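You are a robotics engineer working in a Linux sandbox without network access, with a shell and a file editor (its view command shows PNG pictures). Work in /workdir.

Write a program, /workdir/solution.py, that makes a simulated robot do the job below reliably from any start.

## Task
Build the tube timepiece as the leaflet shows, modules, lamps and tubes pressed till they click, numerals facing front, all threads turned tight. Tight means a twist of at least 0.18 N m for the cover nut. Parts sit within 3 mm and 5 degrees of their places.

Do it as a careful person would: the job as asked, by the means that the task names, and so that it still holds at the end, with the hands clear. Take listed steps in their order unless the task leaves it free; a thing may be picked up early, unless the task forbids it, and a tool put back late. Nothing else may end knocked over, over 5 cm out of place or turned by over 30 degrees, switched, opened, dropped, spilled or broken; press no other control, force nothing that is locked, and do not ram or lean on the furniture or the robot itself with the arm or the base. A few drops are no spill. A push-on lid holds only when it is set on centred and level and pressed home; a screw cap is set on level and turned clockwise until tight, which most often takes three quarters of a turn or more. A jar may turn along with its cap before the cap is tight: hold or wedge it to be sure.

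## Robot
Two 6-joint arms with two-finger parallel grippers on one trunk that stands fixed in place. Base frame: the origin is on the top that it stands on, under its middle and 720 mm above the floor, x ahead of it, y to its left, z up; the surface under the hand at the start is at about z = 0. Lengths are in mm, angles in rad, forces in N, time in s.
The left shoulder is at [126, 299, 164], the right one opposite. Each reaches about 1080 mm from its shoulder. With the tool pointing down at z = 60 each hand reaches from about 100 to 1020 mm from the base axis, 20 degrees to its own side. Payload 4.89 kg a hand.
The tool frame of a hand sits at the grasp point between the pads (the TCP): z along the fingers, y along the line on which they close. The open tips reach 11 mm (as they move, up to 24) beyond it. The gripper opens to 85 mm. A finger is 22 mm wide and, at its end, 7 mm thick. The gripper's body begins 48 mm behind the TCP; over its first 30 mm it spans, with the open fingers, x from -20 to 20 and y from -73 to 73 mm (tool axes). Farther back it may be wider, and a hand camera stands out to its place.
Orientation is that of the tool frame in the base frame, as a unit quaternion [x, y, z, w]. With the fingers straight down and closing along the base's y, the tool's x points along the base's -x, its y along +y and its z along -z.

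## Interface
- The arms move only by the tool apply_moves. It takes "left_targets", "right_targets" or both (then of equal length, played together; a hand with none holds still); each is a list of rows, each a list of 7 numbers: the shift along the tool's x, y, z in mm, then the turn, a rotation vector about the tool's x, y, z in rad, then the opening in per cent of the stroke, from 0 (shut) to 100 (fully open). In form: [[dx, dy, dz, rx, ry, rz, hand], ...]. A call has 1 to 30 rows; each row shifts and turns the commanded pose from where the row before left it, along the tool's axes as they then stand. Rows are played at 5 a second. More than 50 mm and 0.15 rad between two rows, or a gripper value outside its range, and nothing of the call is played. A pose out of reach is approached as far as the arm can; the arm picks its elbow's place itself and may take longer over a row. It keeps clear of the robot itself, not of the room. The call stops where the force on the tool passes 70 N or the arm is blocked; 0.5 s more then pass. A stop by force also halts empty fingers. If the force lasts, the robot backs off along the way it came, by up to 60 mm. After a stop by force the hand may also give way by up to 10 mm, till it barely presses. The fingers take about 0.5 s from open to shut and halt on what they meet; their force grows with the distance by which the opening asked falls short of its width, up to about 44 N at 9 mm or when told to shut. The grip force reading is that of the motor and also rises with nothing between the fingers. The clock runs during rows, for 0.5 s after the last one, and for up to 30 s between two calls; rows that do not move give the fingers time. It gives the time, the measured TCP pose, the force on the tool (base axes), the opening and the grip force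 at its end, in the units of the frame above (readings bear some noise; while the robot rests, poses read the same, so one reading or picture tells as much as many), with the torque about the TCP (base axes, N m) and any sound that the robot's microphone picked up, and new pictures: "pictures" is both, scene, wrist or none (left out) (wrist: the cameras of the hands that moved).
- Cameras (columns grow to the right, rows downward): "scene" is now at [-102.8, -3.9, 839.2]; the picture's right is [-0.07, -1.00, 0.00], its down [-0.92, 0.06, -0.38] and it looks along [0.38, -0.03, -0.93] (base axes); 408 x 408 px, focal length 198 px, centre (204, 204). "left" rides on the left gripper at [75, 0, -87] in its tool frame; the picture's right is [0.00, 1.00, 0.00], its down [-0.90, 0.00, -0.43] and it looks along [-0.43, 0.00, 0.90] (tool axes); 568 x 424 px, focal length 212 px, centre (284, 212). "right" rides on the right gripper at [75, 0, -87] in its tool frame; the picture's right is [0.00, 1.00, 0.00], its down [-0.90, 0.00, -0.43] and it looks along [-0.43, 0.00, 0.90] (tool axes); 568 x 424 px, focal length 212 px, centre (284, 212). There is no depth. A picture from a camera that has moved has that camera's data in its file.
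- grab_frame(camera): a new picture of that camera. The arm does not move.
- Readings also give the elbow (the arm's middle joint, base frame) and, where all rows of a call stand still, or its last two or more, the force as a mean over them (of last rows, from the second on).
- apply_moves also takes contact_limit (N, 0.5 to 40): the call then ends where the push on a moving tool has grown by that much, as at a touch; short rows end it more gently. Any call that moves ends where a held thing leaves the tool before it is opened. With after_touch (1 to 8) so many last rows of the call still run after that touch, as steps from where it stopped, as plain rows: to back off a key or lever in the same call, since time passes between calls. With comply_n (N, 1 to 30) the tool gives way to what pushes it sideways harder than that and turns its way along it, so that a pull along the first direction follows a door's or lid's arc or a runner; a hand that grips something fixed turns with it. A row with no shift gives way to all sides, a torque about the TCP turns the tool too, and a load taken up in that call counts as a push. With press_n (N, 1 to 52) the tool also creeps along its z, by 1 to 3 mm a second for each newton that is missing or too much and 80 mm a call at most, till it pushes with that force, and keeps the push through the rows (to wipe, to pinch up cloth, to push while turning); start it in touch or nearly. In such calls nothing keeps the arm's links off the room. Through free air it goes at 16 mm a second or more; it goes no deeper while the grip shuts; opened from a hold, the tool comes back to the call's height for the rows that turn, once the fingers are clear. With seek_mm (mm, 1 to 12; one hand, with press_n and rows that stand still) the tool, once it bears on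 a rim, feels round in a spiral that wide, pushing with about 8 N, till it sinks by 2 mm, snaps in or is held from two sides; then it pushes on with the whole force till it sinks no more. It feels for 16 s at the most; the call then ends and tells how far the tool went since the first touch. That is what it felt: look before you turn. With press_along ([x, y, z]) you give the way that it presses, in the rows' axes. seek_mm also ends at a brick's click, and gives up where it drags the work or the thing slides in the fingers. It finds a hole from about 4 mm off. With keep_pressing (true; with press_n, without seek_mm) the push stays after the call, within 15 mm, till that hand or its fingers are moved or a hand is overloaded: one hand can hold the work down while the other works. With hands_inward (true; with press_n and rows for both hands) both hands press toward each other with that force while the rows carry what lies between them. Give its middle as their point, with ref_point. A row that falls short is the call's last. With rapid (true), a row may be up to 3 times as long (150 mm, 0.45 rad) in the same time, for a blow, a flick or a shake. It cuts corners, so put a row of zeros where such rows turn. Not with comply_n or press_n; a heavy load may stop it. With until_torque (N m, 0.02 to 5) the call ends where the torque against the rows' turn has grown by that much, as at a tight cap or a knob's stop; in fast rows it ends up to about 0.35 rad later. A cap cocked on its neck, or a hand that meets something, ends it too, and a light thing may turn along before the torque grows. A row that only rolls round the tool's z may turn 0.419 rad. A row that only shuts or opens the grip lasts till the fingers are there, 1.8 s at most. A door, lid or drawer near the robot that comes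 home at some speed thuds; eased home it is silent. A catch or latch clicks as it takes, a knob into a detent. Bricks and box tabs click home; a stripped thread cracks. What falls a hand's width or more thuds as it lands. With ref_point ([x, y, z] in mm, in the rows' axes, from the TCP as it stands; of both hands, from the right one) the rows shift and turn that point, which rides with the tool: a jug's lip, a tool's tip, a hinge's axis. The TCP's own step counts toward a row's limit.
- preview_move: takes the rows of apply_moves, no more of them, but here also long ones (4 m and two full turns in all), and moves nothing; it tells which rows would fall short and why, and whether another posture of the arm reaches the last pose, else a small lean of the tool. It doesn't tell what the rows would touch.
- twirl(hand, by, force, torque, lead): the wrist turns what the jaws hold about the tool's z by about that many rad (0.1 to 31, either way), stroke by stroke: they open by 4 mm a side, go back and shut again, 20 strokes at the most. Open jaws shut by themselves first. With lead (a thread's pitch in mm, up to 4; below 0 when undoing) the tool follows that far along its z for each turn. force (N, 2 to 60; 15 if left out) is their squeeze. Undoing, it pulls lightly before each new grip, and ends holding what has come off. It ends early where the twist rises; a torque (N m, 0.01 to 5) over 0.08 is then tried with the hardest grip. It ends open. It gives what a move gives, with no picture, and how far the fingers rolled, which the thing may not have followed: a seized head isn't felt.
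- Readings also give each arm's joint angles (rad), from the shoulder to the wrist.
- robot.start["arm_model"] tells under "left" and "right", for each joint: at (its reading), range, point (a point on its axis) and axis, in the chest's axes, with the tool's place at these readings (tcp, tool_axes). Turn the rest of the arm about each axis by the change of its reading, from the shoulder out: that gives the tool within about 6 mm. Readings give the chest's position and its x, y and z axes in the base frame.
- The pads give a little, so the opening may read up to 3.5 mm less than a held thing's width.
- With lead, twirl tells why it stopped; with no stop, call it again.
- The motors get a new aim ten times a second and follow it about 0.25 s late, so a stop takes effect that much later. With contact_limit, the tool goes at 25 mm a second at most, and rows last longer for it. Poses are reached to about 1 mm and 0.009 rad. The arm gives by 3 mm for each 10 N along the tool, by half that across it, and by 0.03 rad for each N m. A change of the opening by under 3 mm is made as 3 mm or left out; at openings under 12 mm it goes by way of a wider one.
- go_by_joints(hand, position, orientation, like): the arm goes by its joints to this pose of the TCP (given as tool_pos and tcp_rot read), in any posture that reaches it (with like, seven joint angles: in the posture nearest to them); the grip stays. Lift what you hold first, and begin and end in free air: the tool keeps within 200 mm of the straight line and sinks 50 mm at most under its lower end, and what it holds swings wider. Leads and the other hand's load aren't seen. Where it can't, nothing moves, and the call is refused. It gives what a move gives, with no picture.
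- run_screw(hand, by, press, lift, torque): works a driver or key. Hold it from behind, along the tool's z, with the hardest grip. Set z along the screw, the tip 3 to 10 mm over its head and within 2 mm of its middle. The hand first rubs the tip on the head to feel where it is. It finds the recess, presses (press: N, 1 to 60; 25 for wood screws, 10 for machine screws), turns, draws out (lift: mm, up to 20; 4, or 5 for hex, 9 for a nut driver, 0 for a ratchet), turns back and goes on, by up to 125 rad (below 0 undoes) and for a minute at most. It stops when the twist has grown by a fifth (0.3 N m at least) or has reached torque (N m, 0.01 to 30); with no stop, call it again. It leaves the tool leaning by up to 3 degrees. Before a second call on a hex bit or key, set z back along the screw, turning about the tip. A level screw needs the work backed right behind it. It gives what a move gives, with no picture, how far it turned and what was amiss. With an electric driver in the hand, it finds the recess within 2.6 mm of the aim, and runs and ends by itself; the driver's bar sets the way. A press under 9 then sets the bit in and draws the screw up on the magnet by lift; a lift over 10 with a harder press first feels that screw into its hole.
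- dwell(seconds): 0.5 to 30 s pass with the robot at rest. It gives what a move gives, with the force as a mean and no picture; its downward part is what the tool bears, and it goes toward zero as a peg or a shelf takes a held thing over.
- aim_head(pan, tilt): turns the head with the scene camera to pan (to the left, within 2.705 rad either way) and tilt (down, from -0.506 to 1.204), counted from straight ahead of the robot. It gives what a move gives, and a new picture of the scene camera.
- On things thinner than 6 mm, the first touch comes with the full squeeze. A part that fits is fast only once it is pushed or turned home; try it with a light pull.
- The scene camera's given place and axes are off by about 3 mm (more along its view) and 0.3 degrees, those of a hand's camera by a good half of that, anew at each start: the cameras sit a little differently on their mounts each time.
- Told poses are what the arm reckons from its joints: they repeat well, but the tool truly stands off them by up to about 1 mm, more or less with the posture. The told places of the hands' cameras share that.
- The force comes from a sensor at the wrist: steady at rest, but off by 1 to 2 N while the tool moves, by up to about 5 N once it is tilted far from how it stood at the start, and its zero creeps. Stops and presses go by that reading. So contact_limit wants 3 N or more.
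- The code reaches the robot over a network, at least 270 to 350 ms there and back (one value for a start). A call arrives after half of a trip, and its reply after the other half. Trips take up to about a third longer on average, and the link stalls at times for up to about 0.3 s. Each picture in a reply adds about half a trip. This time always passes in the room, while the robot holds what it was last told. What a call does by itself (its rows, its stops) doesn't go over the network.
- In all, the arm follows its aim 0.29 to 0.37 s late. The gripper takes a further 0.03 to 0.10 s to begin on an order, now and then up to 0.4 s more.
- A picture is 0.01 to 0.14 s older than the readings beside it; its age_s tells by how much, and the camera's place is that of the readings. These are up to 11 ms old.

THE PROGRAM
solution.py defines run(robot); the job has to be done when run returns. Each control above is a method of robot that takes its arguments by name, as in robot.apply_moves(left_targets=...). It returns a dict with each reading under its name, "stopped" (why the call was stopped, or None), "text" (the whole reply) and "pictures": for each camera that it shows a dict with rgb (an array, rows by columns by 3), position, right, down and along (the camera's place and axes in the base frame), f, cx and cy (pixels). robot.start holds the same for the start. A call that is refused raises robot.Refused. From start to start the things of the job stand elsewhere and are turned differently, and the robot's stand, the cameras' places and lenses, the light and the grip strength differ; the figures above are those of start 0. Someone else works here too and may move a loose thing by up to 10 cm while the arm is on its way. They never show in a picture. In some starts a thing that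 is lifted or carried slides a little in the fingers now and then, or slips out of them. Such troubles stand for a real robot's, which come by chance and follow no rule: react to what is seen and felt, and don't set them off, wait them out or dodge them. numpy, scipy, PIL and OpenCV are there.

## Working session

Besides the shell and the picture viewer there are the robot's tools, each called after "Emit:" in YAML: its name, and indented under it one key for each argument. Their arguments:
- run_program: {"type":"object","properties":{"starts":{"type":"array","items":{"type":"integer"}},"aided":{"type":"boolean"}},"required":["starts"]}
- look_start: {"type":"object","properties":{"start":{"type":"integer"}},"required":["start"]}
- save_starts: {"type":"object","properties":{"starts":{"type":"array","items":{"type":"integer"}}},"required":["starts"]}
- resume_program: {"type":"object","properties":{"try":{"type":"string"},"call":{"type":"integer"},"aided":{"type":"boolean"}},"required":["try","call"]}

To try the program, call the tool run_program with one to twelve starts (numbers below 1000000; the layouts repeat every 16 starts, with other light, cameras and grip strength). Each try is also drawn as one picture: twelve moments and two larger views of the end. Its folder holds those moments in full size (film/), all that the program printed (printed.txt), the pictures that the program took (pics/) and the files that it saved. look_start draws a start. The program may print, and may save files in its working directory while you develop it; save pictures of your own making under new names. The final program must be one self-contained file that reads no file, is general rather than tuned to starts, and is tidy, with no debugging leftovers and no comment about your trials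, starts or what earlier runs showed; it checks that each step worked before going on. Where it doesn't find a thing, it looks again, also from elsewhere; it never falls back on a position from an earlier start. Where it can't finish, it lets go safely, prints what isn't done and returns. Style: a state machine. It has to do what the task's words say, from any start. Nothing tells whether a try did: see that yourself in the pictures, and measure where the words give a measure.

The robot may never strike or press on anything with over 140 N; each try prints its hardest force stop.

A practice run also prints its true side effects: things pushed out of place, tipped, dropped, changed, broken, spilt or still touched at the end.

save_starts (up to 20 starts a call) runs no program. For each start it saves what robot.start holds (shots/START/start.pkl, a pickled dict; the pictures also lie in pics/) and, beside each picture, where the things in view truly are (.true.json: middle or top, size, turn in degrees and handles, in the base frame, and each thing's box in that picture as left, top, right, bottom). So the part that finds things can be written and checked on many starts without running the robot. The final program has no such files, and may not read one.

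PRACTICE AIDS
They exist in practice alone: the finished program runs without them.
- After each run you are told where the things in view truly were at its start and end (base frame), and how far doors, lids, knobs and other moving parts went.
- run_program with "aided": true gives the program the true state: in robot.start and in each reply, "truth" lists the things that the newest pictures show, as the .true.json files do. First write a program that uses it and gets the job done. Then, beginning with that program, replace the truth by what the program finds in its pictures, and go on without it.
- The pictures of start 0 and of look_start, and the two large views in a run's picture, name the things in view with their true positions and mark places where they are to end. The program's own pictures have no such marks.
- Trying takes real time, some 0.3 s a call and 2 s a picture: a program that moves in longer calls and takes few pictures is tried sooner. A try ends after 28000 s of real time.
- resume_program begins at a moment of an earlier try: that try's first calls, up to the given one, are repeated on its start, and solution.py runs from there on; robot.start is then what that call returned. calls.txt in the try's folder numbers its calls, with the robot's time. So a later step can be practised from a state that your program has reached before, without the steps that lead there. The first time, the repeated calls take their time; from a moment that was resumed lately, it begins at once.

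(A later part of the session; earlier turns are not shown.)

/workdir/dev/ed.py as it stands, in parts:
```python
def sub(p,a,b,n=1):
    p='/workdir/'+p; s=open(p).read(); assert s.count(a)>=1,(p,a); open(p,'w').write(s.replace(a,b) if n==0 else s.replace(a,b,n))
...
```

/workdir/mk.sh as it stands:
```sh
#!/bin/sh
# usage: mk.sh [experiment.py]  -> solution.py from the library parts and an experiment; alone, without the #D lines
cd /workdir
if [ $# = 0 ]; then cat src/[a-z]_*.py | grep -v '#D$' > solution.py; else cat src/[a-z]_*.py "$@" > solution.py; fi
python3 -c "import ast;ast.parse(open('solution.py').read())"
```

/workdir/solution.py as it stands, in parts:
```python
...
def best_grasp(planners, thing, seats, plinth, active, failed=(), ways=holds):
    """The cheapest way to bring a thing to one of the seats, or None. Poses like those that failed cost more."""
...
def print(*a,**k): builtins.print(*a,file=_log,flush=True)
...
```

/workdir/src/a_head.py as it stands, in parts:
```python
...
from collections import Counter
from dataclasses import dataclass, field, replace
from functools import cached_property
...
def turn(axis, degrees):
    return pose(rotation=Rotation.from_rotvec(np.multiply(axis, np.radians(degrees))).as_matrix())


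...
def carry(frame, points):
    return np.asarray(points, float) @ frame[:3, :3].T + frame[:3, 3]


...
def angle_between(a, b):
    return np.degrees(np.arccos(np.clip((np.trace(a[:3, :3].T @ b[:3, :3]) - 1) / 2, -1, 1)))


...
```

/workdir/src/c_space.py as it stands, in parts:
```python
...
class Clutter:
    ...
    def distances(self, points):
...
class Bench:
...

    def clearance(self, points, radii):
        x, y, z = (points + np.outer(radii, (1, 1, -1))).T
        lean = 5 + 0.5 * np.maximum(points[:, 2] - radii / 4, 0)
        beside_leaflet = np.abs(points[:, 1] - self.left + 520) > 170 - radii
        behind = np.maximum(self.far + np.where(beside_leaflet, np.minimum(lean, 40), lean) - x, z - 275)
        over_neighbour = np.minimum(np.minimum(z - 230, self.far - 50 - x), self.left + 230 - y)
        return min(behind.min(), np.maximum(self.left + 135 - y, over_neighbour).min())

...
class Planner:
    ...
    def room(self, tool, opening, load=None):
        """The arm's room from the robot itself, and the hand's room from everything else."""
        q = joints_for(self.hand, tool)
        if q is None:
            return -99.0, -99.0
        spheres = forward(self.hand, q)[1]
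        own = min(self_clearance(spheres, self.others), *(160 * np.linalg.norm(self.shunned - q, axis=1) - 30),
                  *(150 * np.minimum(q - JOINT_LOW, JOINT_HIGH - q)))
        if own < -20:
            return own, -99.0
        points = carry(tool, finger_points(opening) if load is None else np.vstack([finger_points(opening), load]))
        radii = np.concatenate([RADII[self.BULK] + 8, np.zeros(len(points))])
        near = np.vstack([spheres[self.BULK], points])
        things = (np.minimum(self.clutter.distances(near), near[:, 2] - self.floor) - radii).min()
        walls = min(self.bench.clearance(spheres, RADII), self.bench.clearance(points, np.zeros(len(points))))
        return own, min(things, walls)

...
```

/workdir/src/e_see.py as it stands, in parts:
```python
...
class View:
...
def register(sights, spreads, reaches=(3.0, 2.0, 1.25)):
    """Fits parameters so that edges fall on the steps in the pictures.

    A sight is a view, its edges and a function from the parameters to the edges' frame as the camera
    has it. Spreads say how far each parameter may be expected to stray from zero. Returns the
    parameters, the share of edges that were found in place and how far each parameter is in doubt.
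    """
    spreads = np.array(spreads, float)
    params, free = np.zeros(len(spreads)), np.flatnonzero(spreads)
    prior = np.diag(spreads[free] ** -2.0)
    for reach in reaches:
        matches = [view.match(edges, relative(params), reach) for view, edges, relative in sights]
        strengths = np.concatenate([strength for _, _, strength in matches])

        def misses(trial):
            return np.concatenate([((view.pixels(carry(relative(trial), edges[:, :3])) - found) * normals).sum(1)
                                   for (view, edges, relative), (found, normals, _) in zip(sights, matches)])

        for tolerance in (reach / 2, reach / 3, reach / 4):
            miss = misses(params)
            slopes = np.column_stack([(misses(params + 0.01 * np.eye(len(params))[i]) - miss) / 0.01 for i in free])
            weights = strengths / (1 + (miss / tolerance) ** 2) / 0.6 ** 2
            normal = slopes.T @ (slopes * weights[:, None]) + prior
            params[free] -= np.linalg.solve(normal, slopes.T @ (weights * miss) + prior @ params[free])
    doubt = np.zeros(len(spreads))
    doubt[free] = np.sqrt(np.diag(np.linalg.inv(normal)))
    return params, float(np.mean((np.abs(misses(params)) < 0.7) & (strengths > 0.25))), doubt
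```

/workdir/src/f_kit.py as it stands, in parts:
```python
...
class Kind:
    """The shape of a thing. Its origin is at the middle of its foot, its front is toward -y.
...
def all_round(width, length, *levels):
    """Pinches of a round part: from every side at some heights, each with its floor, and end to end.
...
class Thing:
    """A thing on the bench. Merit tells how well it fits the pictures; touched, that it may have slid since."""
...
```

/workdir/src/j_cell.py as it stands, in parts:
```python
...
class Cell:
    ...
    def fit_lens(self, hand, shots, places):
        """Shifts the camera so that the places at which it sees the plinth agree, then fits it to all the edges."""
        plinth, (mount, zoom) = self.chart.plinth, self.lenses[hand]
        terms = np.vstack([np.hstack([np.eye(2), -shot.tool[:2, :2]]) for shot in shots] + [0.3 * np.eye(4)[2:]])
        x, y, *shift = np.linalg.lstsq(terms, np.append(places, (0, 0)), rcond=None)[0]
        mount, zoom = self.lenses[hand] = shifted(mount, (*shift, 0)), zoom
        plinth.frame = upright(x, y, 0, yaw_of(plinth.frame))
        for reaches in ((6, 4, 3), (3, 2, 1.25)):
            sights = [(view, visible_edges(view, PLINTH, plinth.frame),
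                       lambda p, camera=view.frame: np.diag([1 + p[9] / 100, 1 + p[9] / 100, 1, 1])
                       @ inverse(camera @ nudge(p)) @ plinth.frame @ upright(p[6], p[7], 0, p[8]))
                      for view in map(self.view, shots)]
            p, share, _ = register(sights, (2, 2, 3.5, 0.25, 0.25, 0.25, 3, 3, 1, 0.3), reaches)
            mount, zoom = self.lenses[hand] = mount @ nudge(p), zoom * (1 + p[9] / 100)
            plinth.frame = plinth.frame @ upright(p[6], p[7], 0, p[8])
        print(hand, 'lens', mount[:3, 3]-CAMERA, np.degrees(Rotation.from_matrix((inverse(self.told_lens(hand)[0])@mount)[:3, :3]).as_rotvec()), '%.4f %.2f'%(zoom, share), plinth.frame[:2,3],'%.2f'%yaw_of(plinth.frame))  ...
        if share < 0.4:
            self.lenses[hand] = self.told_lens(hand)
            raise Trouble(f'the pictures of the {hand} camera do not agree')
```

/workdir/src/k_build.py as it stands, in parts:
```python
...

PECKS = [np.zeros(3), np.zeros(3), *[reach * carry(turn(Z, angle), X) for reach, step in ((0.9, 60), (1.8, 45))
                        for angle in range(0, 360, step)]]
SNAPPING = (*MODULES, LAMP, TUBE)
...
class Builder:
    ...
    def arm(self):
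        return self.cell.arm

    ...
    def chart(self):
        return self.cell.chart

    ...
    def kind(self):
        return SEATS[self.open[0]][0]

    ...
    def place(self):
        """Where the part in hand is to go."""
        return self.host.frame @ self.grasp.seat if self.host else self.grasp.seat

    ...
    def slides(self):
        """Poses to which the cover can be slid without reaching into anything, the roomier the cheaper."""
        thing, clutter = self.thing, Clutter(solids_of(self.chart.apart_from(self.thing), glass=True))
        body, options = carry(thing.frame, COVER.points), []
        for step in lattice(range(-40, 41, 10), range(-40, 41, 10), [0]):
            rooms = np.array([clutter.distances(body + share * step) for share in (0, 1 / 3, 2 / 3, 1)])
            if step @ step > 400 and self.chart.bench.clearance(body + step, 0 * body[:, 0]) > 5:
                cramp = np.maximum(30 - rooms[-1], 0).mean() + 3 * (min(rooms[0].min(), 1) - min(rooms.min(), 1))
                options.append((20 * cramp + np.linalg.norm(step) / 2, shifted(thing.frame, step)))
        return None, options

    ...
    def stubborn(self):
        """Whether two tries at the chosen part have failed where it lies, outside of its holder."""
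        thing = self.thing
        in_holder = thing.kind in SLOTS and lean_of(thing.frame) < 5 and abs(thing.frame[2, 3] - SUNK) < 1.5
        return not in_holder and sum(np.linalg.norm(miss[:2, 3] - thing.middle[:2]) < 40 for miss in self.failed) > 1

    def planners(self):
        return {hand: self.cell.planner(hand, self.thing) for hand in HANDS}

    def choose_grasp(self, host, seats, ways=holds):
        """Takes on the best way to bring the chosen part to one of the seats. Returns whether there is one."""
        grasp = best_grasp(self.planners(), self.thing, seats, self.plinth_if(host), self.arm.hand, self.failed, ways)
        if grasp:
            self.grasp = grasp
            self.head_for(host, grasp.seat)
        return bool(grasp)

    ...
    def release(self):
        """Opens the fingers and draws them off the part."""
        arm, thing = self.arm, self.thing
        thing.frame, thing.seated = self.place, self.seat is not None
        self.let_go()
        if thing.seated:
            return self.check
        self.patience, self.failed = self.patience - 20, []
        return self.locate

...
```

```bash
cd /workdir && cat src/f_kit.py src/g_find.py
```

```text
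# ---------------------------------------------------------------- the kit

@dataclass
class Pinch:
    """Where the fingers may take a part: a point, the way they close, the width, and how low they may reach.

    One that is not firm serves only to set the part down elsewhere. A rough one takes it however it comes.
    To let go, the fingers open by the play.
    """
    point: tuple
    azimuth: float
    width: float
    floor: float
    cost: float = 0.0
    firm: bool = True
    elevation: float = 0.0
    rough: bool = False
    play: float = 9.0

    @property
    def release(self):
        return self.width + self.play


@dataclass(eq=False)
class Kind:
    """The shape of a thing. Its origin is at the middle of its foot, its front is toward -y.

    It is found by its key colour. Period is the turn after which it looks the same, 0 if it is round.
    Tips are the turns about x at which it can lie, and entry is how far above its seat it meets the socket.
    """
    name: str
    key: str
    solids: list
    holes: tuple = ()
    period: int = 360
    tips: tuple = (0,)
    pinches: tuple = ()
    entry: float = 0.0
    glass: tuple = ()

    def edges(self, eye):
        return np.vstack([silhouette(solid, eye) for solid in self.solids if solid.edged]
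                         + [hole for hole in self.holes if eye[2] > hole[0, 2]])

    def at(self, frame):
        return [solid.moved(frame) for solid in self.solids]

    @cached_property
    def corners(self):
        return np.vstack([solid.corners() for solid in (*self.solids, *self.glass)])

    @cached_property
    def points(self):
        return np.vstack([solid.points() for solid in (*self.solids, *self.glass)])

    @cached_property
    def middle(self):
        return (self.corners.min(0) + self.corners.max(0)) / 2

    @cached_property
    def keynote(self):
        """The middle of the part of it that has the key colour."""
        return next(solid for solid in self.solids if solid.colour == self.key).frame[:3, 3]

    @cached_property
    def radius(self):
        return np.linalg.norm(self.corners - self.middle, axis=1).max()

    def lying(self, tip):
        """Its pose when it lies so on level ground, with its middle over the origin."""
        frame = turn(X, tip) @ pose(-self.middle)
        return shifted(frame, -carry(frame, self.corners)[:, 2].min() * Z)


def module(name, colour, length, plug, components, pinches):
    solids = [block(0, 0, plug, 6, 0, 7, 'black'), block(0, 0, length, 24, 7, 8.6, colour),
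              block(2.8 - length / 2, -9.2, 5.6, 5.6, 8.6, 8.65, 'white', edged=False), *components]
    corner = segment((-length / 2, -4, 8.6), (8 - length / 2, -12, 8.6), X + Y, 'white')
    by_ends = Pinch((0, 0, 7.8), 0, length, -99, 30, firm=False)
    return Kind(name, colour, solids, (corner,), tips=(0, 35, -35, 113, -113, 180), pinches=(*pinches, by_ends), entry=7)


def all_round(width, length, *levels):
    """Pinches of a round part: from every side at some heights, each with its floor, and end to end.

    Only those at the first height are firm.
    """
    return (*[Pinch((0, 0, height), azimuth, width, floor, 10 * index, index == 0)
              for index, (height, floor) in enumerate(levels) for azimuth in range(0, 180, 15)],
            *[Pinch((x, 0, length / 2), -90, length, -99, 150 + abs(x), False, 90) for x in (0, 7, -7)])


BOARD, ROW, BACK, HOLDER_TOP, SUNK = 27.6, -19.0, 24.0, 14.0, 7.0
TUBE_PLACES, LAMP_PLACES, STUD_PLACES = (-88, -62, -13, 13, 62, 88), (-37.5, 37.5), (-120, 120)
MODULE_PLACES = ((-75, 'red', 54.5, 39.4), (0, 'blue', 48.6, 31.4), (70, 'purple', 40.5, 23.4))
COVER_BORES = (*[(x, 11) for x in TUBE_PLACES], *[(x, 6.8) for x in LAMP_PLACES], *[(x, 3.6) for x in STUD_PLACES])

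PLINTH = Kind('plinth', 'green', [
    block(0, 0, 272, 90, 0, 26, 'wood', edged=False), block(0, 0, 262, 80, 26, BOARD, 'green'),
    *[block(x, BACK, pad, 28.5, BOARD, BOARD + 0.1, colour) for x, colour, pad, _ in MODULE_PLACES],
    *[block(x, BACK, socket, 11.4, BOARD, 35.6, 'dark') for x, _, _, socket in MODULE_PLACES],
    *[cylinder(x, ROW, 11, BOARD, 36.6, 'white') for x in TUBE_PLACES],
    *[cylinder(x, ROW, 7, BOARD, 36.2, 'white') for x in LAMP_PLACES],
    *[cylinder(x, ROW, 3, BOARD, 51.6, edged=False) for x in STUD_PLACES]],
    (*[circle(x, ROW, 36.6, 3.9, 'black', 90, 140) for x in TUBE_PLACES],
     *[circle(x, ROW, 36.2, 2.5, 'black') for x in LAMP_PLACES]))
SUPPLY = module('supply module', 'red', 50, 33,
                [block(12, 0, 16, 16, 8.6, 17, 'metal'), cylinder(-8, 2, 5, 8.6, 18.6, 'metal')],
                (Pinch((3.5, 1, 14.5), 0, 33, 9.6), Pinch((7, 0, 14.5), 90, 16, 9.6, 35)))
CONTROLLER = module('controller module', 'blue', 44, 25,
                    [block(8, 0, 20, 16, 8.6, 16.5, 'metal'), block(-10, 2, 8, 8, 8.6, 9.6, 'dark')],
                    (Pinch((8, 0, 15), 0, 20, 10.4), Pinch((4, 0, 14.5), 90, 16, 9.6, 15)))
TIMEKEEPER = module('timekeeper module', 'purple', 36, 17, [cylinder(5, 0, 9.6, 8.6, 16.7, 'metal')],
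                    tuple(Pinch((5, 0, 14.5), azimuth, 19.4, 9.6, cost)
                          for azimuth, cost in ((0, 0), (90, 5), (45, 10), (135, 10))))
SPACER = Kind('spacer', 'brass', [cylinder(0, 0, 6.6, 0, 11.4, 'brass')],
              period=0, tips=(0, 90), pinches=all_round(13.4, 11.8, (7, 2), (9.5, -7)), entry=23)
COVER = Kind('cover', 'dark', [block(0, 0, 262, 38, 0, 4, 'dark', bores=COVER_BORES)],
             tuple(circle(x, 0, z, radius, 'any') for x, radius in COVER_BORES for z in (0, 4)), period=180,
             pinches=tuple(Pinch((x, 0, z), 90, 38, floor, abs(x) + cost, abs(x) < 30, play=5)
                           for z, floor, cost in ((2, -7, 0), (2, -1.5, 35), (4.3, -0.3, 55))
                           for x in range(-125, 126, 25)), entry=12)
NUT = Kind('nut', 'cream', [cylinder(0, 0, 7, 0, 4.5, 'brass'), cylinder(0, 0, 12.6, 4.5, 14.6, 'cream')],
           (circle(0, 0, 14.6, 3.1, 'black'),), period=0, tips=(0, 90, 180), pinches=all_round(25.8, 14.6, (9.5, 2.5), (9.5, -7)),
           entry=8.6)
LAMP = Kind('lamp', 'orange', [cylinder(0, 0, 2, 0, 7, edged=False), cylinder(0, 0, 6, 7, 28.8, 'white'),
                               cylinder(0, 0, 2.7, 28.8, 40.5, 'orange')],
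            period=0, tips=(90,), pinches=all_round(12.1, 42.5, (23, 16), (24, 8.5), (24, 6)), entry=7)
TUBE = Kind('tube', 'black', [
    cylinder(0, 0, 3.5, 0, 7, edged=False), cylinder(0, 0, 9.3, 7, 15, 'black'),
    cylinder(0, 0, 6.5, 15, 47.6, 'black', edged=False), cylinder(0, 0, 7.25, 47.6, 48, 'mica')],
    period=0, tips=(90,), pinches=all_round(18, 64, (46, 36.5), (38, 15)), entry=7.2,
    glass=(cylinder(0, 0, 9.1, 15, 64),))
TUBE_HOLDER = Kind('tube holder', 'grey', [block(0, 0, 190, 88, 0, HOLDER_TOP, 'grey')],
                   tuple(circle(x, y, HOLDER_TOP, radius, 'black') for y in (-26, 26)
                         for x, radius in ((-75, 5.9), (-25, 5.9), (25, 5.9), (75, 3.25))))
MODULE_HOLDER = Kind('module holder', 'grey', [block(0, 0, 215, 36, 0, HOLDER_TOP, 'grey')], period=180)
COVER_REST = Kind('cover rest', 'brass', [block(0, 0, 184, 14, 0, 6, 'brass'),
                                          *[block(x, 0, 14, 50, 0, 12, 'brass') for x in (-85, 85)]], period=180)
SLOTS = {TUBE: lattice((-75, -25, 25), (-26, 26), [SUNK]), LAMP: lattice([75], (-26, 26), [SUNK]),
         SUPPLY: [(73, 0, SUNK)], CONTROLLER: [(3, 0, SUNK)], TIMEKEEPER: [(-75, 0, SUNK)]}
FULL_HOLDER = replace(TUBE_HOLDER, solids=TUBE_HOLDER.solids + [solid for slot in SLOTS[TUBE]
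                                                                for solid in TUBE.at(pose(slot))])
HOLDER_HOLES = replace(TUBE_HOLDER, solids=[replace(solid, edged=False) for solid in TUBE_HOLDER.solids])
MODULES = (SUPPLY, CONTROLLER, TIMEKEEPER)
TOPS = {PLINTH: (BOARD, 32.5, 36.4), COVER: (4,), TUBE_HOLDER: (HOLDER_TOP,), MODULE_HOLDER: (HOLDER_TOP,)}
REST_TOP = 12.0

SEATS = [*[(kind, upright(x, BACK, 28.6)) for kind, (x, *_) in zip(MODULES, MODULE_PLACES)],
         *[(SPACER, upright(x, ROW, BOARD)) for x in STUD_PLACES], (COVER, upright(0, ROW, 39.6)),
         *[(NUT, upright(x, ROW, 43.6)) for x in STUD_PLACES], *[(LAMP, upright(x, ROW, 29.4)) for x in LAMP_PLACES],
         *[(TUBE, upright(x, ROW, 29.7)) for x in TUBE_PLACES]]
KIT = Counter(kind for kind, _ in SEATS)


@dataclass(eq=False)
class Thing:
    """A thing on the bench. Merit tells how well it fits the pictures; touched, that it may have slid since."""
    kind: Kind
    frame: np.ndarray
    merit: float = 0.0
    seated: bool = False
    touched: bool = False

    @property
    def middle(self):
        return carry(self.frame, self.kind.middle)

    @property
    def bottom(self):
        return carry(self.frame, self.kind.corners)[:, 2].min()


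def solids_of(things, glass=False):
    return [solid.moved(thing.frame) for thing in things for solid in (*thing.kind.solids, *thing.kind.glass * glass)]


# ---------------------------------------------------------------- finding things in pictures

def find_mat(views):
    """The bench, from where the blue mat lies in pictures of the scene camera, or None."""
    step = 4
    xs, ys = np.arange(60, 620, step), np.arange(-SHOULDER[1] - 20 - MAT_LENGTH, 1300, step)
    points, evidence = lattice(xs, ys, [0]), 0
    for view in views:
        seen = view.look_up(view.clear, points) > 0.99
        blueness = view.look_up(view.tones[..., 1] - view.tones[..., 0], points)
        bare = np.median(blueness[seen & (points[:, 0] < 200) & (np.abs(points[:, 1]) < 500)])
        evidence = evidence + seen * (2 * within(blueness - bare, (0.12, 0.42), 0.06) - 1)
    evidence = np.clip(evidence, -1, 1).reshape(len(xs), len(ys)).astype(np.float32)
    mat = np.ones((MAT_DEPTH // step, MAT_LENGTH // step), np.float32)
    _, best, _, (column, row) = cv2.minMaxLoc(cv2.matchTemplate(evidence, mat, cv2.TM_CCORR))
    return Bench(float(xs[row] + MAT_DEPTH), float(ys[column] + MAT_LENGTH)) if best > 0.1 * mat.size else None


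def visible_edges(view, kind, frame, others=()):
    edges = kind.edges(carry(inverse(frame), view.eye))
    return edges[view.shows(carry(frame, edges[:, :3]), [*kind.at(frame), *others])]


def fit(views, kind, frame, spreads, others=(), reaches=(3.0, 2.0, 1.25), pivot=None):
    """Refines a thing's pose from its edges, and tells what share of them was found in place.

    Spreads are along and about the pivot's axes; the pivot is upright in the thing's middle unless given.
    """
    pivot = pose(carry(frame, kind.middle)) if pivot is None else pivot
    local = inverse(pivot) @ frame
    sights = [(view, visible_edges(view, kind, frame, others),
               lambda params, base=inverse(view.frame) @ pivot: base @ nudge(params) @ local) for view in views]
    if sum(len(edges) for _, edges, _ in sights) < 12:
        return frame, 0.0
    params, share, _ = register([sight for sight in sights if len(sight[1])], spreads, reaches)
    return pivot @ nudge(params) @ local, share


class Search:
    """Looks for things by their colours in one view, leaving aside what the known things explain."""

    def __init__(self, view, bench, known):
        self.view, self.bench, self.known = view, bench, known
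        solids, self.explained = solids_of(known), np.zeros(view.clear.shape, np.float32)
        for colour in {solid.colour for solid in solids} - {'any', 'metal'}:
            near = view.covered([solid for solid in solids if solid.colour == colour], 3)
            self.explained = np.maximum(self.explained, near * (view.paint(colour) > 0.1))
        self.layers = {}

    def layer(self, colour, corner, size):
        """A window of the evidence for a colour: 1 for it, 0 against it, a half where the picture does not tell."""
        if colour not in self.layers:
            layer = np.where(self.view.clear, self.view.paint(colour) * (1 - self.explained / 2), 0.5)
            self.layers[colour] = layer.astype(np.float32)
        move = np.float32([[1, 0, -corner[0]], [0, 1, -corner[1]]])
        return cv2.warpAffine(self.layers[colour], move, tuple(size), flags=cv2.INTER_NEAREST, borderValue=0.5)

    def sketch(self, kind, frame, margin):
        """The thing drawn into a window of the picture: the window's corner and a mask for each colour."""
        relative, side = inverse(self.view.frame) @ frame, np.sign(carry(inverse(frame), self.view.eye)[2])
        pixels = np.clip(self.view.pixels(carry(relative, kind.corners)), -60, np.add(self.view.clear.shape[::-1], 60))
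        corner = pixels.min(0).astype(int) - margin
        labels = np.zeros((pixels.max(0).astype(int) + margin + 1 - corner)[::-1], np.uint8)
        colours = list(dict.fromkeys(solid.colour for solid in kind.solids))
        for solid in sorted(kind.solids, key=lambda solid: side * solid.frame[2, 3]):
            fill(labels, self.view.pixels(carry(relative, solid.corners())) - corner, 1 + colours.index(solid.colour))
            for x, radius in solid.bores:
                fill(labels, self.view.pixels(carry(relative, DRUM[:16] * (radius, radius, 2) + (x, 0, 2))) - corner, 0)
        return corner, {colour: labels == 1 + index for index, colour in enumerate(colours)}

    def compare(self, kind, frame, reach):
        """Shifts a pose by up to reach mm to where its colours agree best. Returns the agreement and the pose."""
        middle = carry(frame, kind.middle)
        scale = self.view.scale(middle)
        reach, total = int(reach * scale) + 1, 0
        corner, masks = self.sketch(kind, frame, 0)
        for colour in masks.keys() - {'any'}:
            layer = self.layer(colour, corner - reach, np.add(masks[colour].shape[::-1], 2 * reach))
            gain = 2 * layer - 1 if colour == kind.key else layer - max(layer.mean(), 0.3)
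            total = total + cv2.matchTemplate(gain, masks[colour].astype(np.float32), cv2.TM_CCORR)
        _, best, _, shift = cv2.minMaxLoc(total)
        moved = self.view.ground(self.view.project(middle) + shift - reach, middle[2])
        return best / scale ** 2, shifted(frame, moved - middle)

    def overlap(self, kind, frame):
        """How fully the key colour fills its place and keeps to it, from 0 to 1."""
        rim = int(5 * self.view.scale(carry(frame, kind.middle))) + 2
        corner, masks = self.sketch(kind, frame, rim)
        key = masks[kind.key]
        layer = self.layer(kind.key, corner, key.shape[::-1])
        outside = ndimage.distance_transform_edt(~np.any(list(masks.values()), axis=0))
        told = layer != 0.5
        spill = layer[told & (outside > 1.5) & (outside <= rim)].sum()
        return layer[told & key].sum() / (max((told & key).sum(), 0.6 * key.sum()) + spill + 1e-6)

    def spots(self, kind):
        """Pixels in the middle of patches of the key colour that are about as large as they should be."""
        evidence = self.view.paint(kind.key) * (1 - self.explained)
        labels, count = ndimage.label(cv2.dilate(evidence, np.ones((5, 5), np.uint8)) > 0.5)
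        indices = np.arange(1, count + 1)
        for area, (row, column) in zip(ndimage.sum(evidence, labels, indices),
                                       ndimage.center_of_mass(evidence, labels, indices)):
            point = self.view.ground((column, row), 12)
            if self.bench.holds(point) and 10 < area / self.view.scale(point) ** 2 < 6 * kind.radius ** 2:
                yield np.array([column, row])

    def guesses(self, kind, pixel):
        """For each way in which a thing could rest with its key colour at this pixel, the pose that suits best."""
        grounds = [(None, 0.0, kind.tips)] + [(None, SUNK, (0,))] * (kind in (*MODULES, LAMP))
        grounds += [(thing, thing.frame[2, 3] + top, kind.tips) for thing in self.known
                    for top in TOPS.get(thing.kind, ())]
        for thing, height, tips in grounds:
            for tip in tips:
                lying = shifted(kind.lying(tip), height * Z)
                place = self.view.ground(pixel, carry(lying, kind.keynote)[2])
                if thing and np.any(np.abs(carry(inverse(thing.frame), place)[:2]) > thing.kind.corners.max(0)[:2]):
                    continue
                frames = [turn(Z, yaw) @ lying for yaw in range(0, 1 if kind.period == 0 and tip % 180 == 0 else 360, 15)]
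                yield max((self.compare(kind, shifted(frame, place - carry(frame, kind.keynote)), kind.radius / 3)
                           for frame in frames), key=lambda result: result[0])


def find_slab(searches, kind, bench, level=0.0):
    """The likeliest place of a large, flat thing in several views, with its overlap for a merit."""
    step, top = 3, next(solid for solid in kind.solids if solid.colour == kind.key)
    height = top.frame[2, 3] + top.half[2] + level
    xs, ys = np.arange(-60, bench.far + 30, step), np.arange(bench.left - MAT_LENGTH - 150, bench.left + 140, step)
    points, sums, counts = lattice(xs, ys, [height]), 0, 0.1
    for search in searches:
        weight = search.view.look_up(search.view.clear, points) * bench.holds(points, 10)
        sums = sums + weight * (search.view.look_up(search.view.paint(kind.key) * (1 - search.explained), points) - 0.3)
        counts = counts + weight
    evidence, best = (sums / counts).reshape(len(xs), len(ys)).astype(np.float32), []
    span = np.arange(-50, 51) * step
    for yaw in range(0, 180, 3):
        beyond = (np.abs(carry(turn(Z, -yaw), lattice(span, span, [0]))) - top.half)[:, :2].max(1)
        kernel = np.select([beyond < 0, beyond < 12], [1, -1]).reshape(len(span), -1).astype(np.float32)
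        _, value, _, (column, row) = cv2.minMaxLoc(cv2.filter2D(evidence, -1, kernel, borderType=cv2.BORDER_CONSTANT))
        best.append((value, xs[row], ys[column], yaw))
    _, x, y, yaw = max(best)
    frames = [upright(x, y, level, yaw + flip) for flip in range(0, kind.period, 180)]
    frame = max(frames, key=lambda frame: sum(search.compare(kind, frame, 4)[0] for search in searches))
    return Thing(kind, frame, max(search.overlap(kind, frame) for search in searches))


def fit_dark(searches, frames):
    """Rough poses of the cover, each shifted and tilted till it lies on what is dark in the views, the best first."""
    points = lattice(np.arange(-138, 139, 4), (-26, -22, -15, -7, 0, 7, 15, 22, 26), [2])
    dark, results = Clutter(COVER.solids, hollow=True).distances(points) < 0, []
    layers = {blur: [cv2.GaussianBlur(search.layer('dark', (0, 0), search.view.clear.shape[::-1]), (0, 0), blur) - 0.5
                     for search in searches] for blur in (6, 2)}

    def errors(frame, blur):
        return np.hstack([search.view.look_up(layer, carry(frame, points)) + 0.5 - dark
                          for search, layer in zip(searches, layers[blur])])

    for frame in frames:
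        for blur in (6,) * 8 + (2,) * 6:
            error = errors(frame, blur)
            slopes = np.array([errors(frame @ nudge(step), blur) - error for step in np.eye(6) / 2]) * 2
            frame = frame @ nudge(-np.linalg.solve(slopes @ slopes.T + 0.01 * np.eye(6), slopes @ error))
        results.append((np.sum(errors(frame, 2) ** 2), frame))
    return [frame for _, frame in sorted(results, key=lambda result: result[0])]


LEVEL, SURE, FAINT, TALLEST = (3, 3, 0.7, 0, 0, 1), 0.45, 0.28, 75.0


def home_in(views, kind, frame, spreads, others=(), pivot=None):
    """Fits a pose near to where it is, and from further off if that finds clearly more of the edges."""
    near = fit(views, kind, frame, spreads, others, pivot=pivot)
    rough, _ = fit(views, kind, frame, spreads, others, (8, 6, 4), pivot)
    far = fit(views, kind, rough, spreads, others, pivot=pivot)
    return far if far[1] > near[1] + 0.04 else near


def find_again(view, bench, kind, frame, others=()):
    """A large thing's pose in a wide view, near the given pose or wherever its colours show, and its share of edges."""
    rough = find_slab([Search(view, bench, [])], kind, bench).frame
    near, far = (home_in([view], kind, start, LEVEL, others) for start in (frame, rough))
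    return far if far[1] > max(near[1] + 0.1, 0.45) else near


def find_held(view, kind, frame, pivot, turning):
    """A part's pose in the fingers, and its share of edges. It counts as slid only if it fits clearly better so.

    A turn about its own axis is looked for only on request, as it shows well only against a distant ground.
    """
    def attempt(slide, doubt):
        spreads = (0.8, 0.5, 0.2, 0.1, 0.3, (2 if turning else 0.4) * (kind.period > 0))
        found, share = fit([view], kind, pivot @ slide @ inverse(pivot) @ frame, spreads, pivot=pivot)
        return share - doubt if share > 0.4 or not doubt else 0, found, share

    along = (2.5, -2.5, 5, -5) + (9, -9, 26, -26) * (kind is COVER)
    deeper = {COVER: (2.5, 4.5, 6.5), TUBE: (2.5, -2.5, 4.5, -4.5)}.get(kind, ())
    slides = [*np.outer(along, X), *np.outer(deeper, Z)]
    attempts = [attempt(pose(), 0), *[attempt(pose(slide), 0.12) for slide in slides]]
    if turning and kind in MODULES:
        attempts += [attempt(turn(frame[:3, 2] @ pivot[:3, :3], yaw), 0.06) for yaw in (5, -5, 10, -10, 16, -16)]
    return max(attempts, key=lambda result: result[0])[1:]


def sight_of(view, thing, solids):
    """How much a view has to say about a thing: little if it is far off, nothing if it is hidden."""
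    kind, nearness = thing.kind, min(view.scale(thing.middle), 1.3) ** 2
    if kind is COVER:
        return nearness * view.shows(carry(thing.frame, kind.points), solids).mean() ** 2
    points = carry(thing.frame, (kind.middle + kind.corners) / 2)
    return nearness * max(2 * view.shows(points[points[:, 2] >= np.median(points[:, 2])], solids).mean() - 1, 0)


def judge(searches, kind, frame, solids, free=False):
    """Refines a rough pose in the views that show it best, and gives it a merit by its colours and edges."""
    weights = np.array([sight_of(search.view, Thing(kind, frame), solids) for search in searches])
    chosen = [index for index in np.argsort(-weights)[:3] if weights[index] > 0.2 * weights.max()]
    if not chosen:
        return Thing(kind, frame)
    standing = kind.period == 0 and abs(frame[2, 2]) > 0.99
    spreads = (3, 3, 4 * free, 8 * free, 8 * free, 0 if standing else 8)
    frame, share = home_in([searches[index].view for index in chosen], kind, frame, spreads, solids)
    overlap = np.average([searches[index].overlap(kind, frame) for index in chosen], weights=weights[chosen])
    return Thing(kind, frame, np.average([overlap, share], weights=(1, 4 if kind.glass else 1)))


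def find_parts(views, bench, known, kind, near=None, within_mm=np.inf):
    """The parts of a kind that the views show besides the known things, the surest first."""
    searches, solids, found, tried = [Search(view, bench, known) for view in views], solids_of(known), [], []
    spots = [(search, pixel, search.view.ground(pixel, kind.keynote[2])) for search in searches
             for pixel in search.spots(kind)]
    for search, pixel, place in sorted(spots, key=lambda spot: -spot[0].view.scale(spot[2])):
        if near is not None and np.linalg.norm((place - near)[:2]) > within_mm:
            continue
        if any(np.linalg.norm(search.view.project(thing.middle) - pixel) < kind.radius * search.view.scale(place)
               for thing in found) or sum(np.linalg.norm(place - other) < 12 for other in tried) > 1:
            continue
        tried.append(place)
        guesses = sorted(search.guesses(kind, pixel), key=lambda guess: -guess[0])
        things = [judge(searches, kind, frame, solids) for value, frame in guesses[:6] if value > 0.4 * guesses[0][0]]
        best = max(things, key=lambda thing: thing.merit + 0.06 * (lean_of(thing.frame) < 1), default=None)
        if DEBUG and things: print('     ',kind.name,place.round(),' '.join('%.2f(z%.0f t%.0f y%.0f)'%(t.merit,t.frame[2,3],lean_of(t.frame),yaw_of(t.frame)) for t in things))  #D
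        if best and best.merit > SURE and all(np.linalg.norm(best.middle - thing.middle) > 10 for thing in found):
            found.append(best)
    return sorted(found, key=lambda thing: -thing.merit)


def read_mark(view, frame, solids):
    """A tube's pose turned so that its white mark is at its front, or None if the view does not show the mark."""
    angles = np.arange(0, 360, 3)
    out = np.column_stack([np.sin(np.radians(angles)), -np.cos(np.radians(angles)), 0 * angles])
    ring = carry(frame, 9.6 * out + 11 * Z)
    rays = view.eye - ring
    facing = (out @ frame[:3, :3].T * rays).sum(1) / np.linalg.norm(rays, axis=1)
    seen = (facing > 0.15) & (facing > 0.4 * facing.max()) & view.shows(ring, solids)
    light = np.mean([view.look_up(view.tones[..., 2], ring + rise * frame[:3, 2]) for rise in (-0.7, 0.7)], axis=0)
    light = ndimage.uniform_filter1d(light, 5, mode='wrap')
    peak = np.where(seen, light - np.maximum(np.roll(light, 8), np.roll(light, -8)), 0)
    if DEBUG: print('      mark %.2f at %d'%(peak.max(),yaw_of(frame)+angles[peak.argmax()]))  #D
    return frame @ turn(Z, angles[peak.argmax()]) if peak.max() > 0.22 else None
DEBUG=True  #D
```

```bash
cd /workdir && ./mk.sh && python3 -m pyflakes solution.py 2>&1 | head -5; awk 'length>120 {print FILENAME": "FNR": "length}' solution.py; python3 - <<'E'
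import ast,re,collections
src=open('/workdir/solution.py').read(); T=ast.parse(src)
names=collections.Counter(re.findall(r'[A-Za-z_]\w*',re.sub(r'""".*?"""','',src,flags=re.S)))
for n in ast.walk(T):
    if isinstance(n,(ast.FunctionDef,ast.ClassDef)) and names[n.name]<2: print('unused def',n.name)
    if isinstance(n,ast.Name) and isinstance(n.ctx,ast.Store) and names[n.id]<2: print('unused name',n.id,n.lineno)
    if isinstance(n,ast.alias) and names[n.asname or n.name]<2: print('unused import',n.name)
for f in ast.walk(T):
    if isinstance(f,ast.FunctionDef):
        st={n.id for n in ast.walk(f) if isinstance(n,ast.Name) and isinstance(n.ctx,ast.Store)}|{a.arg for a in f.args.args}
        ld={n.id for n in ast.walk(f) if isinstance(n,ast.Name) and isinstance(n.ctx,ast.Load)}
        u=st-ld-{'_','self'}
        if u: print('in',f.name,u)
print(len(src.split('\n')))
E
```

```text
python3.13: No module named pyflakes
solution.py: 898: 121
solution.py: 942: 130
solution.py: 1113: 122
solution.py: 1983: 121
solution.py: 1991: 121
solution.py: 2061: 121
unused import field
in release {'arm'}
2434
```

```bash
cd /workdir && for n in 898 942 1113 1983 1991 2061; do sed -n ${n}p solution.py; done
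```

```text
    return Kind(name, colour, solids, (corner,), tips=(0, 35, -35, 113, -113, 180), pinches=(*pinches, by_ends), entry=7)
           (circle(0, 0, 14.6, 3.1, 'black'),), period=0, tips=(0, 90, 180), pinches=all_round(25.8, 14.6, (9.5, 2.5), (9.5, -7)),
                frames = [turn(Z, yaw) @ lying for yaw in range(0, 1 if kind.period == 0 and tip % 180 == 0 else 360, 15)]
        rooms = [min(clutter.distances(body).min(), self.chart.bench.clearance(body, 0 * body[:, 0])) for body in bodies]
        grasps = [best_grasp(self.planners(), Thing(thing.kind, frame), places, None, self.arm.hand) for frame in frames]
        if not self.choose_grasp(holder, [place for place in places if angle_between(place[1], self.thing.frame) > 115]):
```

```bash
cd /workdir && python3 - <<'E'
exec(open('/workdir/dev/ed.py').read())
sub('src/a_head.py',"dataclass, field, replace","dataclass, replace")
sub('src/f_kit.py',"""    return Kind(name, colour, solids, (corner,), tips=(0, 35, -35, 113, -113, 180), pinches=(*pinches, by_ends), entry=7)""","""    return Kind(name, colour, solids, (corner,), tips=(0, 35, -35, 113, -113, 180), pinches=(*pinches, by_ends),
                entry=7)""")
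sub('src/f_kit.py',"""period=0, tips=(0, 90, 180), pinches=all_round(25.8, 14.6, (9.5, 2.5), (9.5, -7)),
           entry=8.6)""","""period=0, tips=(0, 90, 180),
           pinches=all_round(25.8, 14.6, (9.5, 2.5), (9.5, -7)), entry=8.6)""")
sub('src/g_find.py',"""                frames = [turn(Z, yaw) @ lying for yaw in range(0, 1 if kind.period == 0 and tip % 180 == 0 else 360, 15)]
""","""                yaws = [0] if kind.period == 0 and tip % 180 == 0 else range(0, 360, 15)
                frames = [turn(Z, yaw) @ lying for yaw in yaws]
""")
sub('src/k_build.py',"""        rooms = [min(clutter.distances(body).min(), self.chart.bench.clearance(body, 0 * body[:, 0])) for body in bodies]""","""        rooms = [min(clutter.distances(body).min(), self.chart.bench.clearance(body)) for body in bodies]""")
sub('src/k_build.py',"self.chart.bench.clearance(body + step, 0 * body[:, 0]) > 5","self.chart.bench.clearance(body + step) > 5")
sub('src/c_space.py',"""    def clearance(self, points, radii):
        x, y, z = (points + np.outer(radii, (1, 1, -1))).T""","""    def clearance(self, points, radii=0.0):
        \"\"\"How far points, or spheres round them, keep from the back wall, the leaflet and the neighbour's bench.\"\"\"
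        x, y, z = (points + np.outer(radii, (1, 1, -1))).T""")
sub('src/c_space.py',"self.bench.clearance(points, np.zeros(len(points)))","self.bench.clearance(points)")
sub('src/k_build.py',"""        grasps = [best_grasp(self.planners(), Thing(thing.kind, frame), places, None, self.arm.hand) for frame in frames]""","""        planners = self.planners()
        grasps = [best_grasp(planners, Thing(thing.kind, frame), places, None, self.arm.hand) for frame in frames]""")
sub('src/k_build.py',"""        if not self.choose_grasp(holder, [place for place in places if angle_between(place[1], self.thing.frame) > 115]):""","""        places = [(cost, frame) for cost, frame in places if angle_between(frame, self.thing.frame) > 115]
        if not self.choose_grasp(holder, places):""")
sub('src/k_build.py',"""        arm, thing = self.arm, self.thing
        thing.frame, thing.seated = self.place""","""        thing = self.thing
        thing.frame, thing.seated = self.place""")
sub('src/k_build.py',"""PECKS = [np.zeros(3), np.zeros(3), *[reach * carry(turn(Z, angle), X) for reach, step in ((0.9, 60), (1.8, 45))
                        for angle in range(0, 360, step)]]""","""PECKS = [np.zeros(3)] * 2 + [reach * carry(turn(Z, angle), X) for reach, step in ((0.9, 60), (1.8, 45))
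                             for angle in range(0, 360, step)]""")
sub('src/e_see.py',"""    has it. Spreads say how far each parameter may be expected to stray from zero. Returns the
    parameters, the share of edges that were found in place and how far each parameter is in doubt.""","""    has it. Spreads say how far each parameter may be expected to stray from zero. Returns the
    parameters and the share of edges that were found in place.""")
sub('src/e_see.py',"""    doubt = np.zeros(len(spreads))
    doubt[free] = np.sqrt(np.diag(np.linalg.inv(normal)))
    return params, float(np.mean((np.abs(misses(params)) < 0.7) & (strengths > 0.25))), doubt""","""    return params, float(np.mean((np.abs(misses(params)) < 0.7) & (strengths > 0.25)))""")
sub('src/g_find.py',"params, share, _ = register","params, share = register")
sub('src/j_cell.py',"p, share, _ = register","p, share = register")
E
grep -n "register(" src/*.py dev/t1[4-9].py dev/t2*.py | cut -c1-100; ./mk.sh && awk 'length>120' solution.py; ./mk.sh dev/x_dbg.py
```

```text
src/e_see.py:250:def register(sights, spreads, reaches=(3.0, 2.0, 1.25)):
src/g_find.py:37:    params, share = register([sight for sight in sights if len(sight[1])], spreads,
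src/j_cell.py:182:            p, share = register(sights, (2, 2, 3.5, 0.25, 0.25, 0.25, 3, 3, 1, 0.3
```

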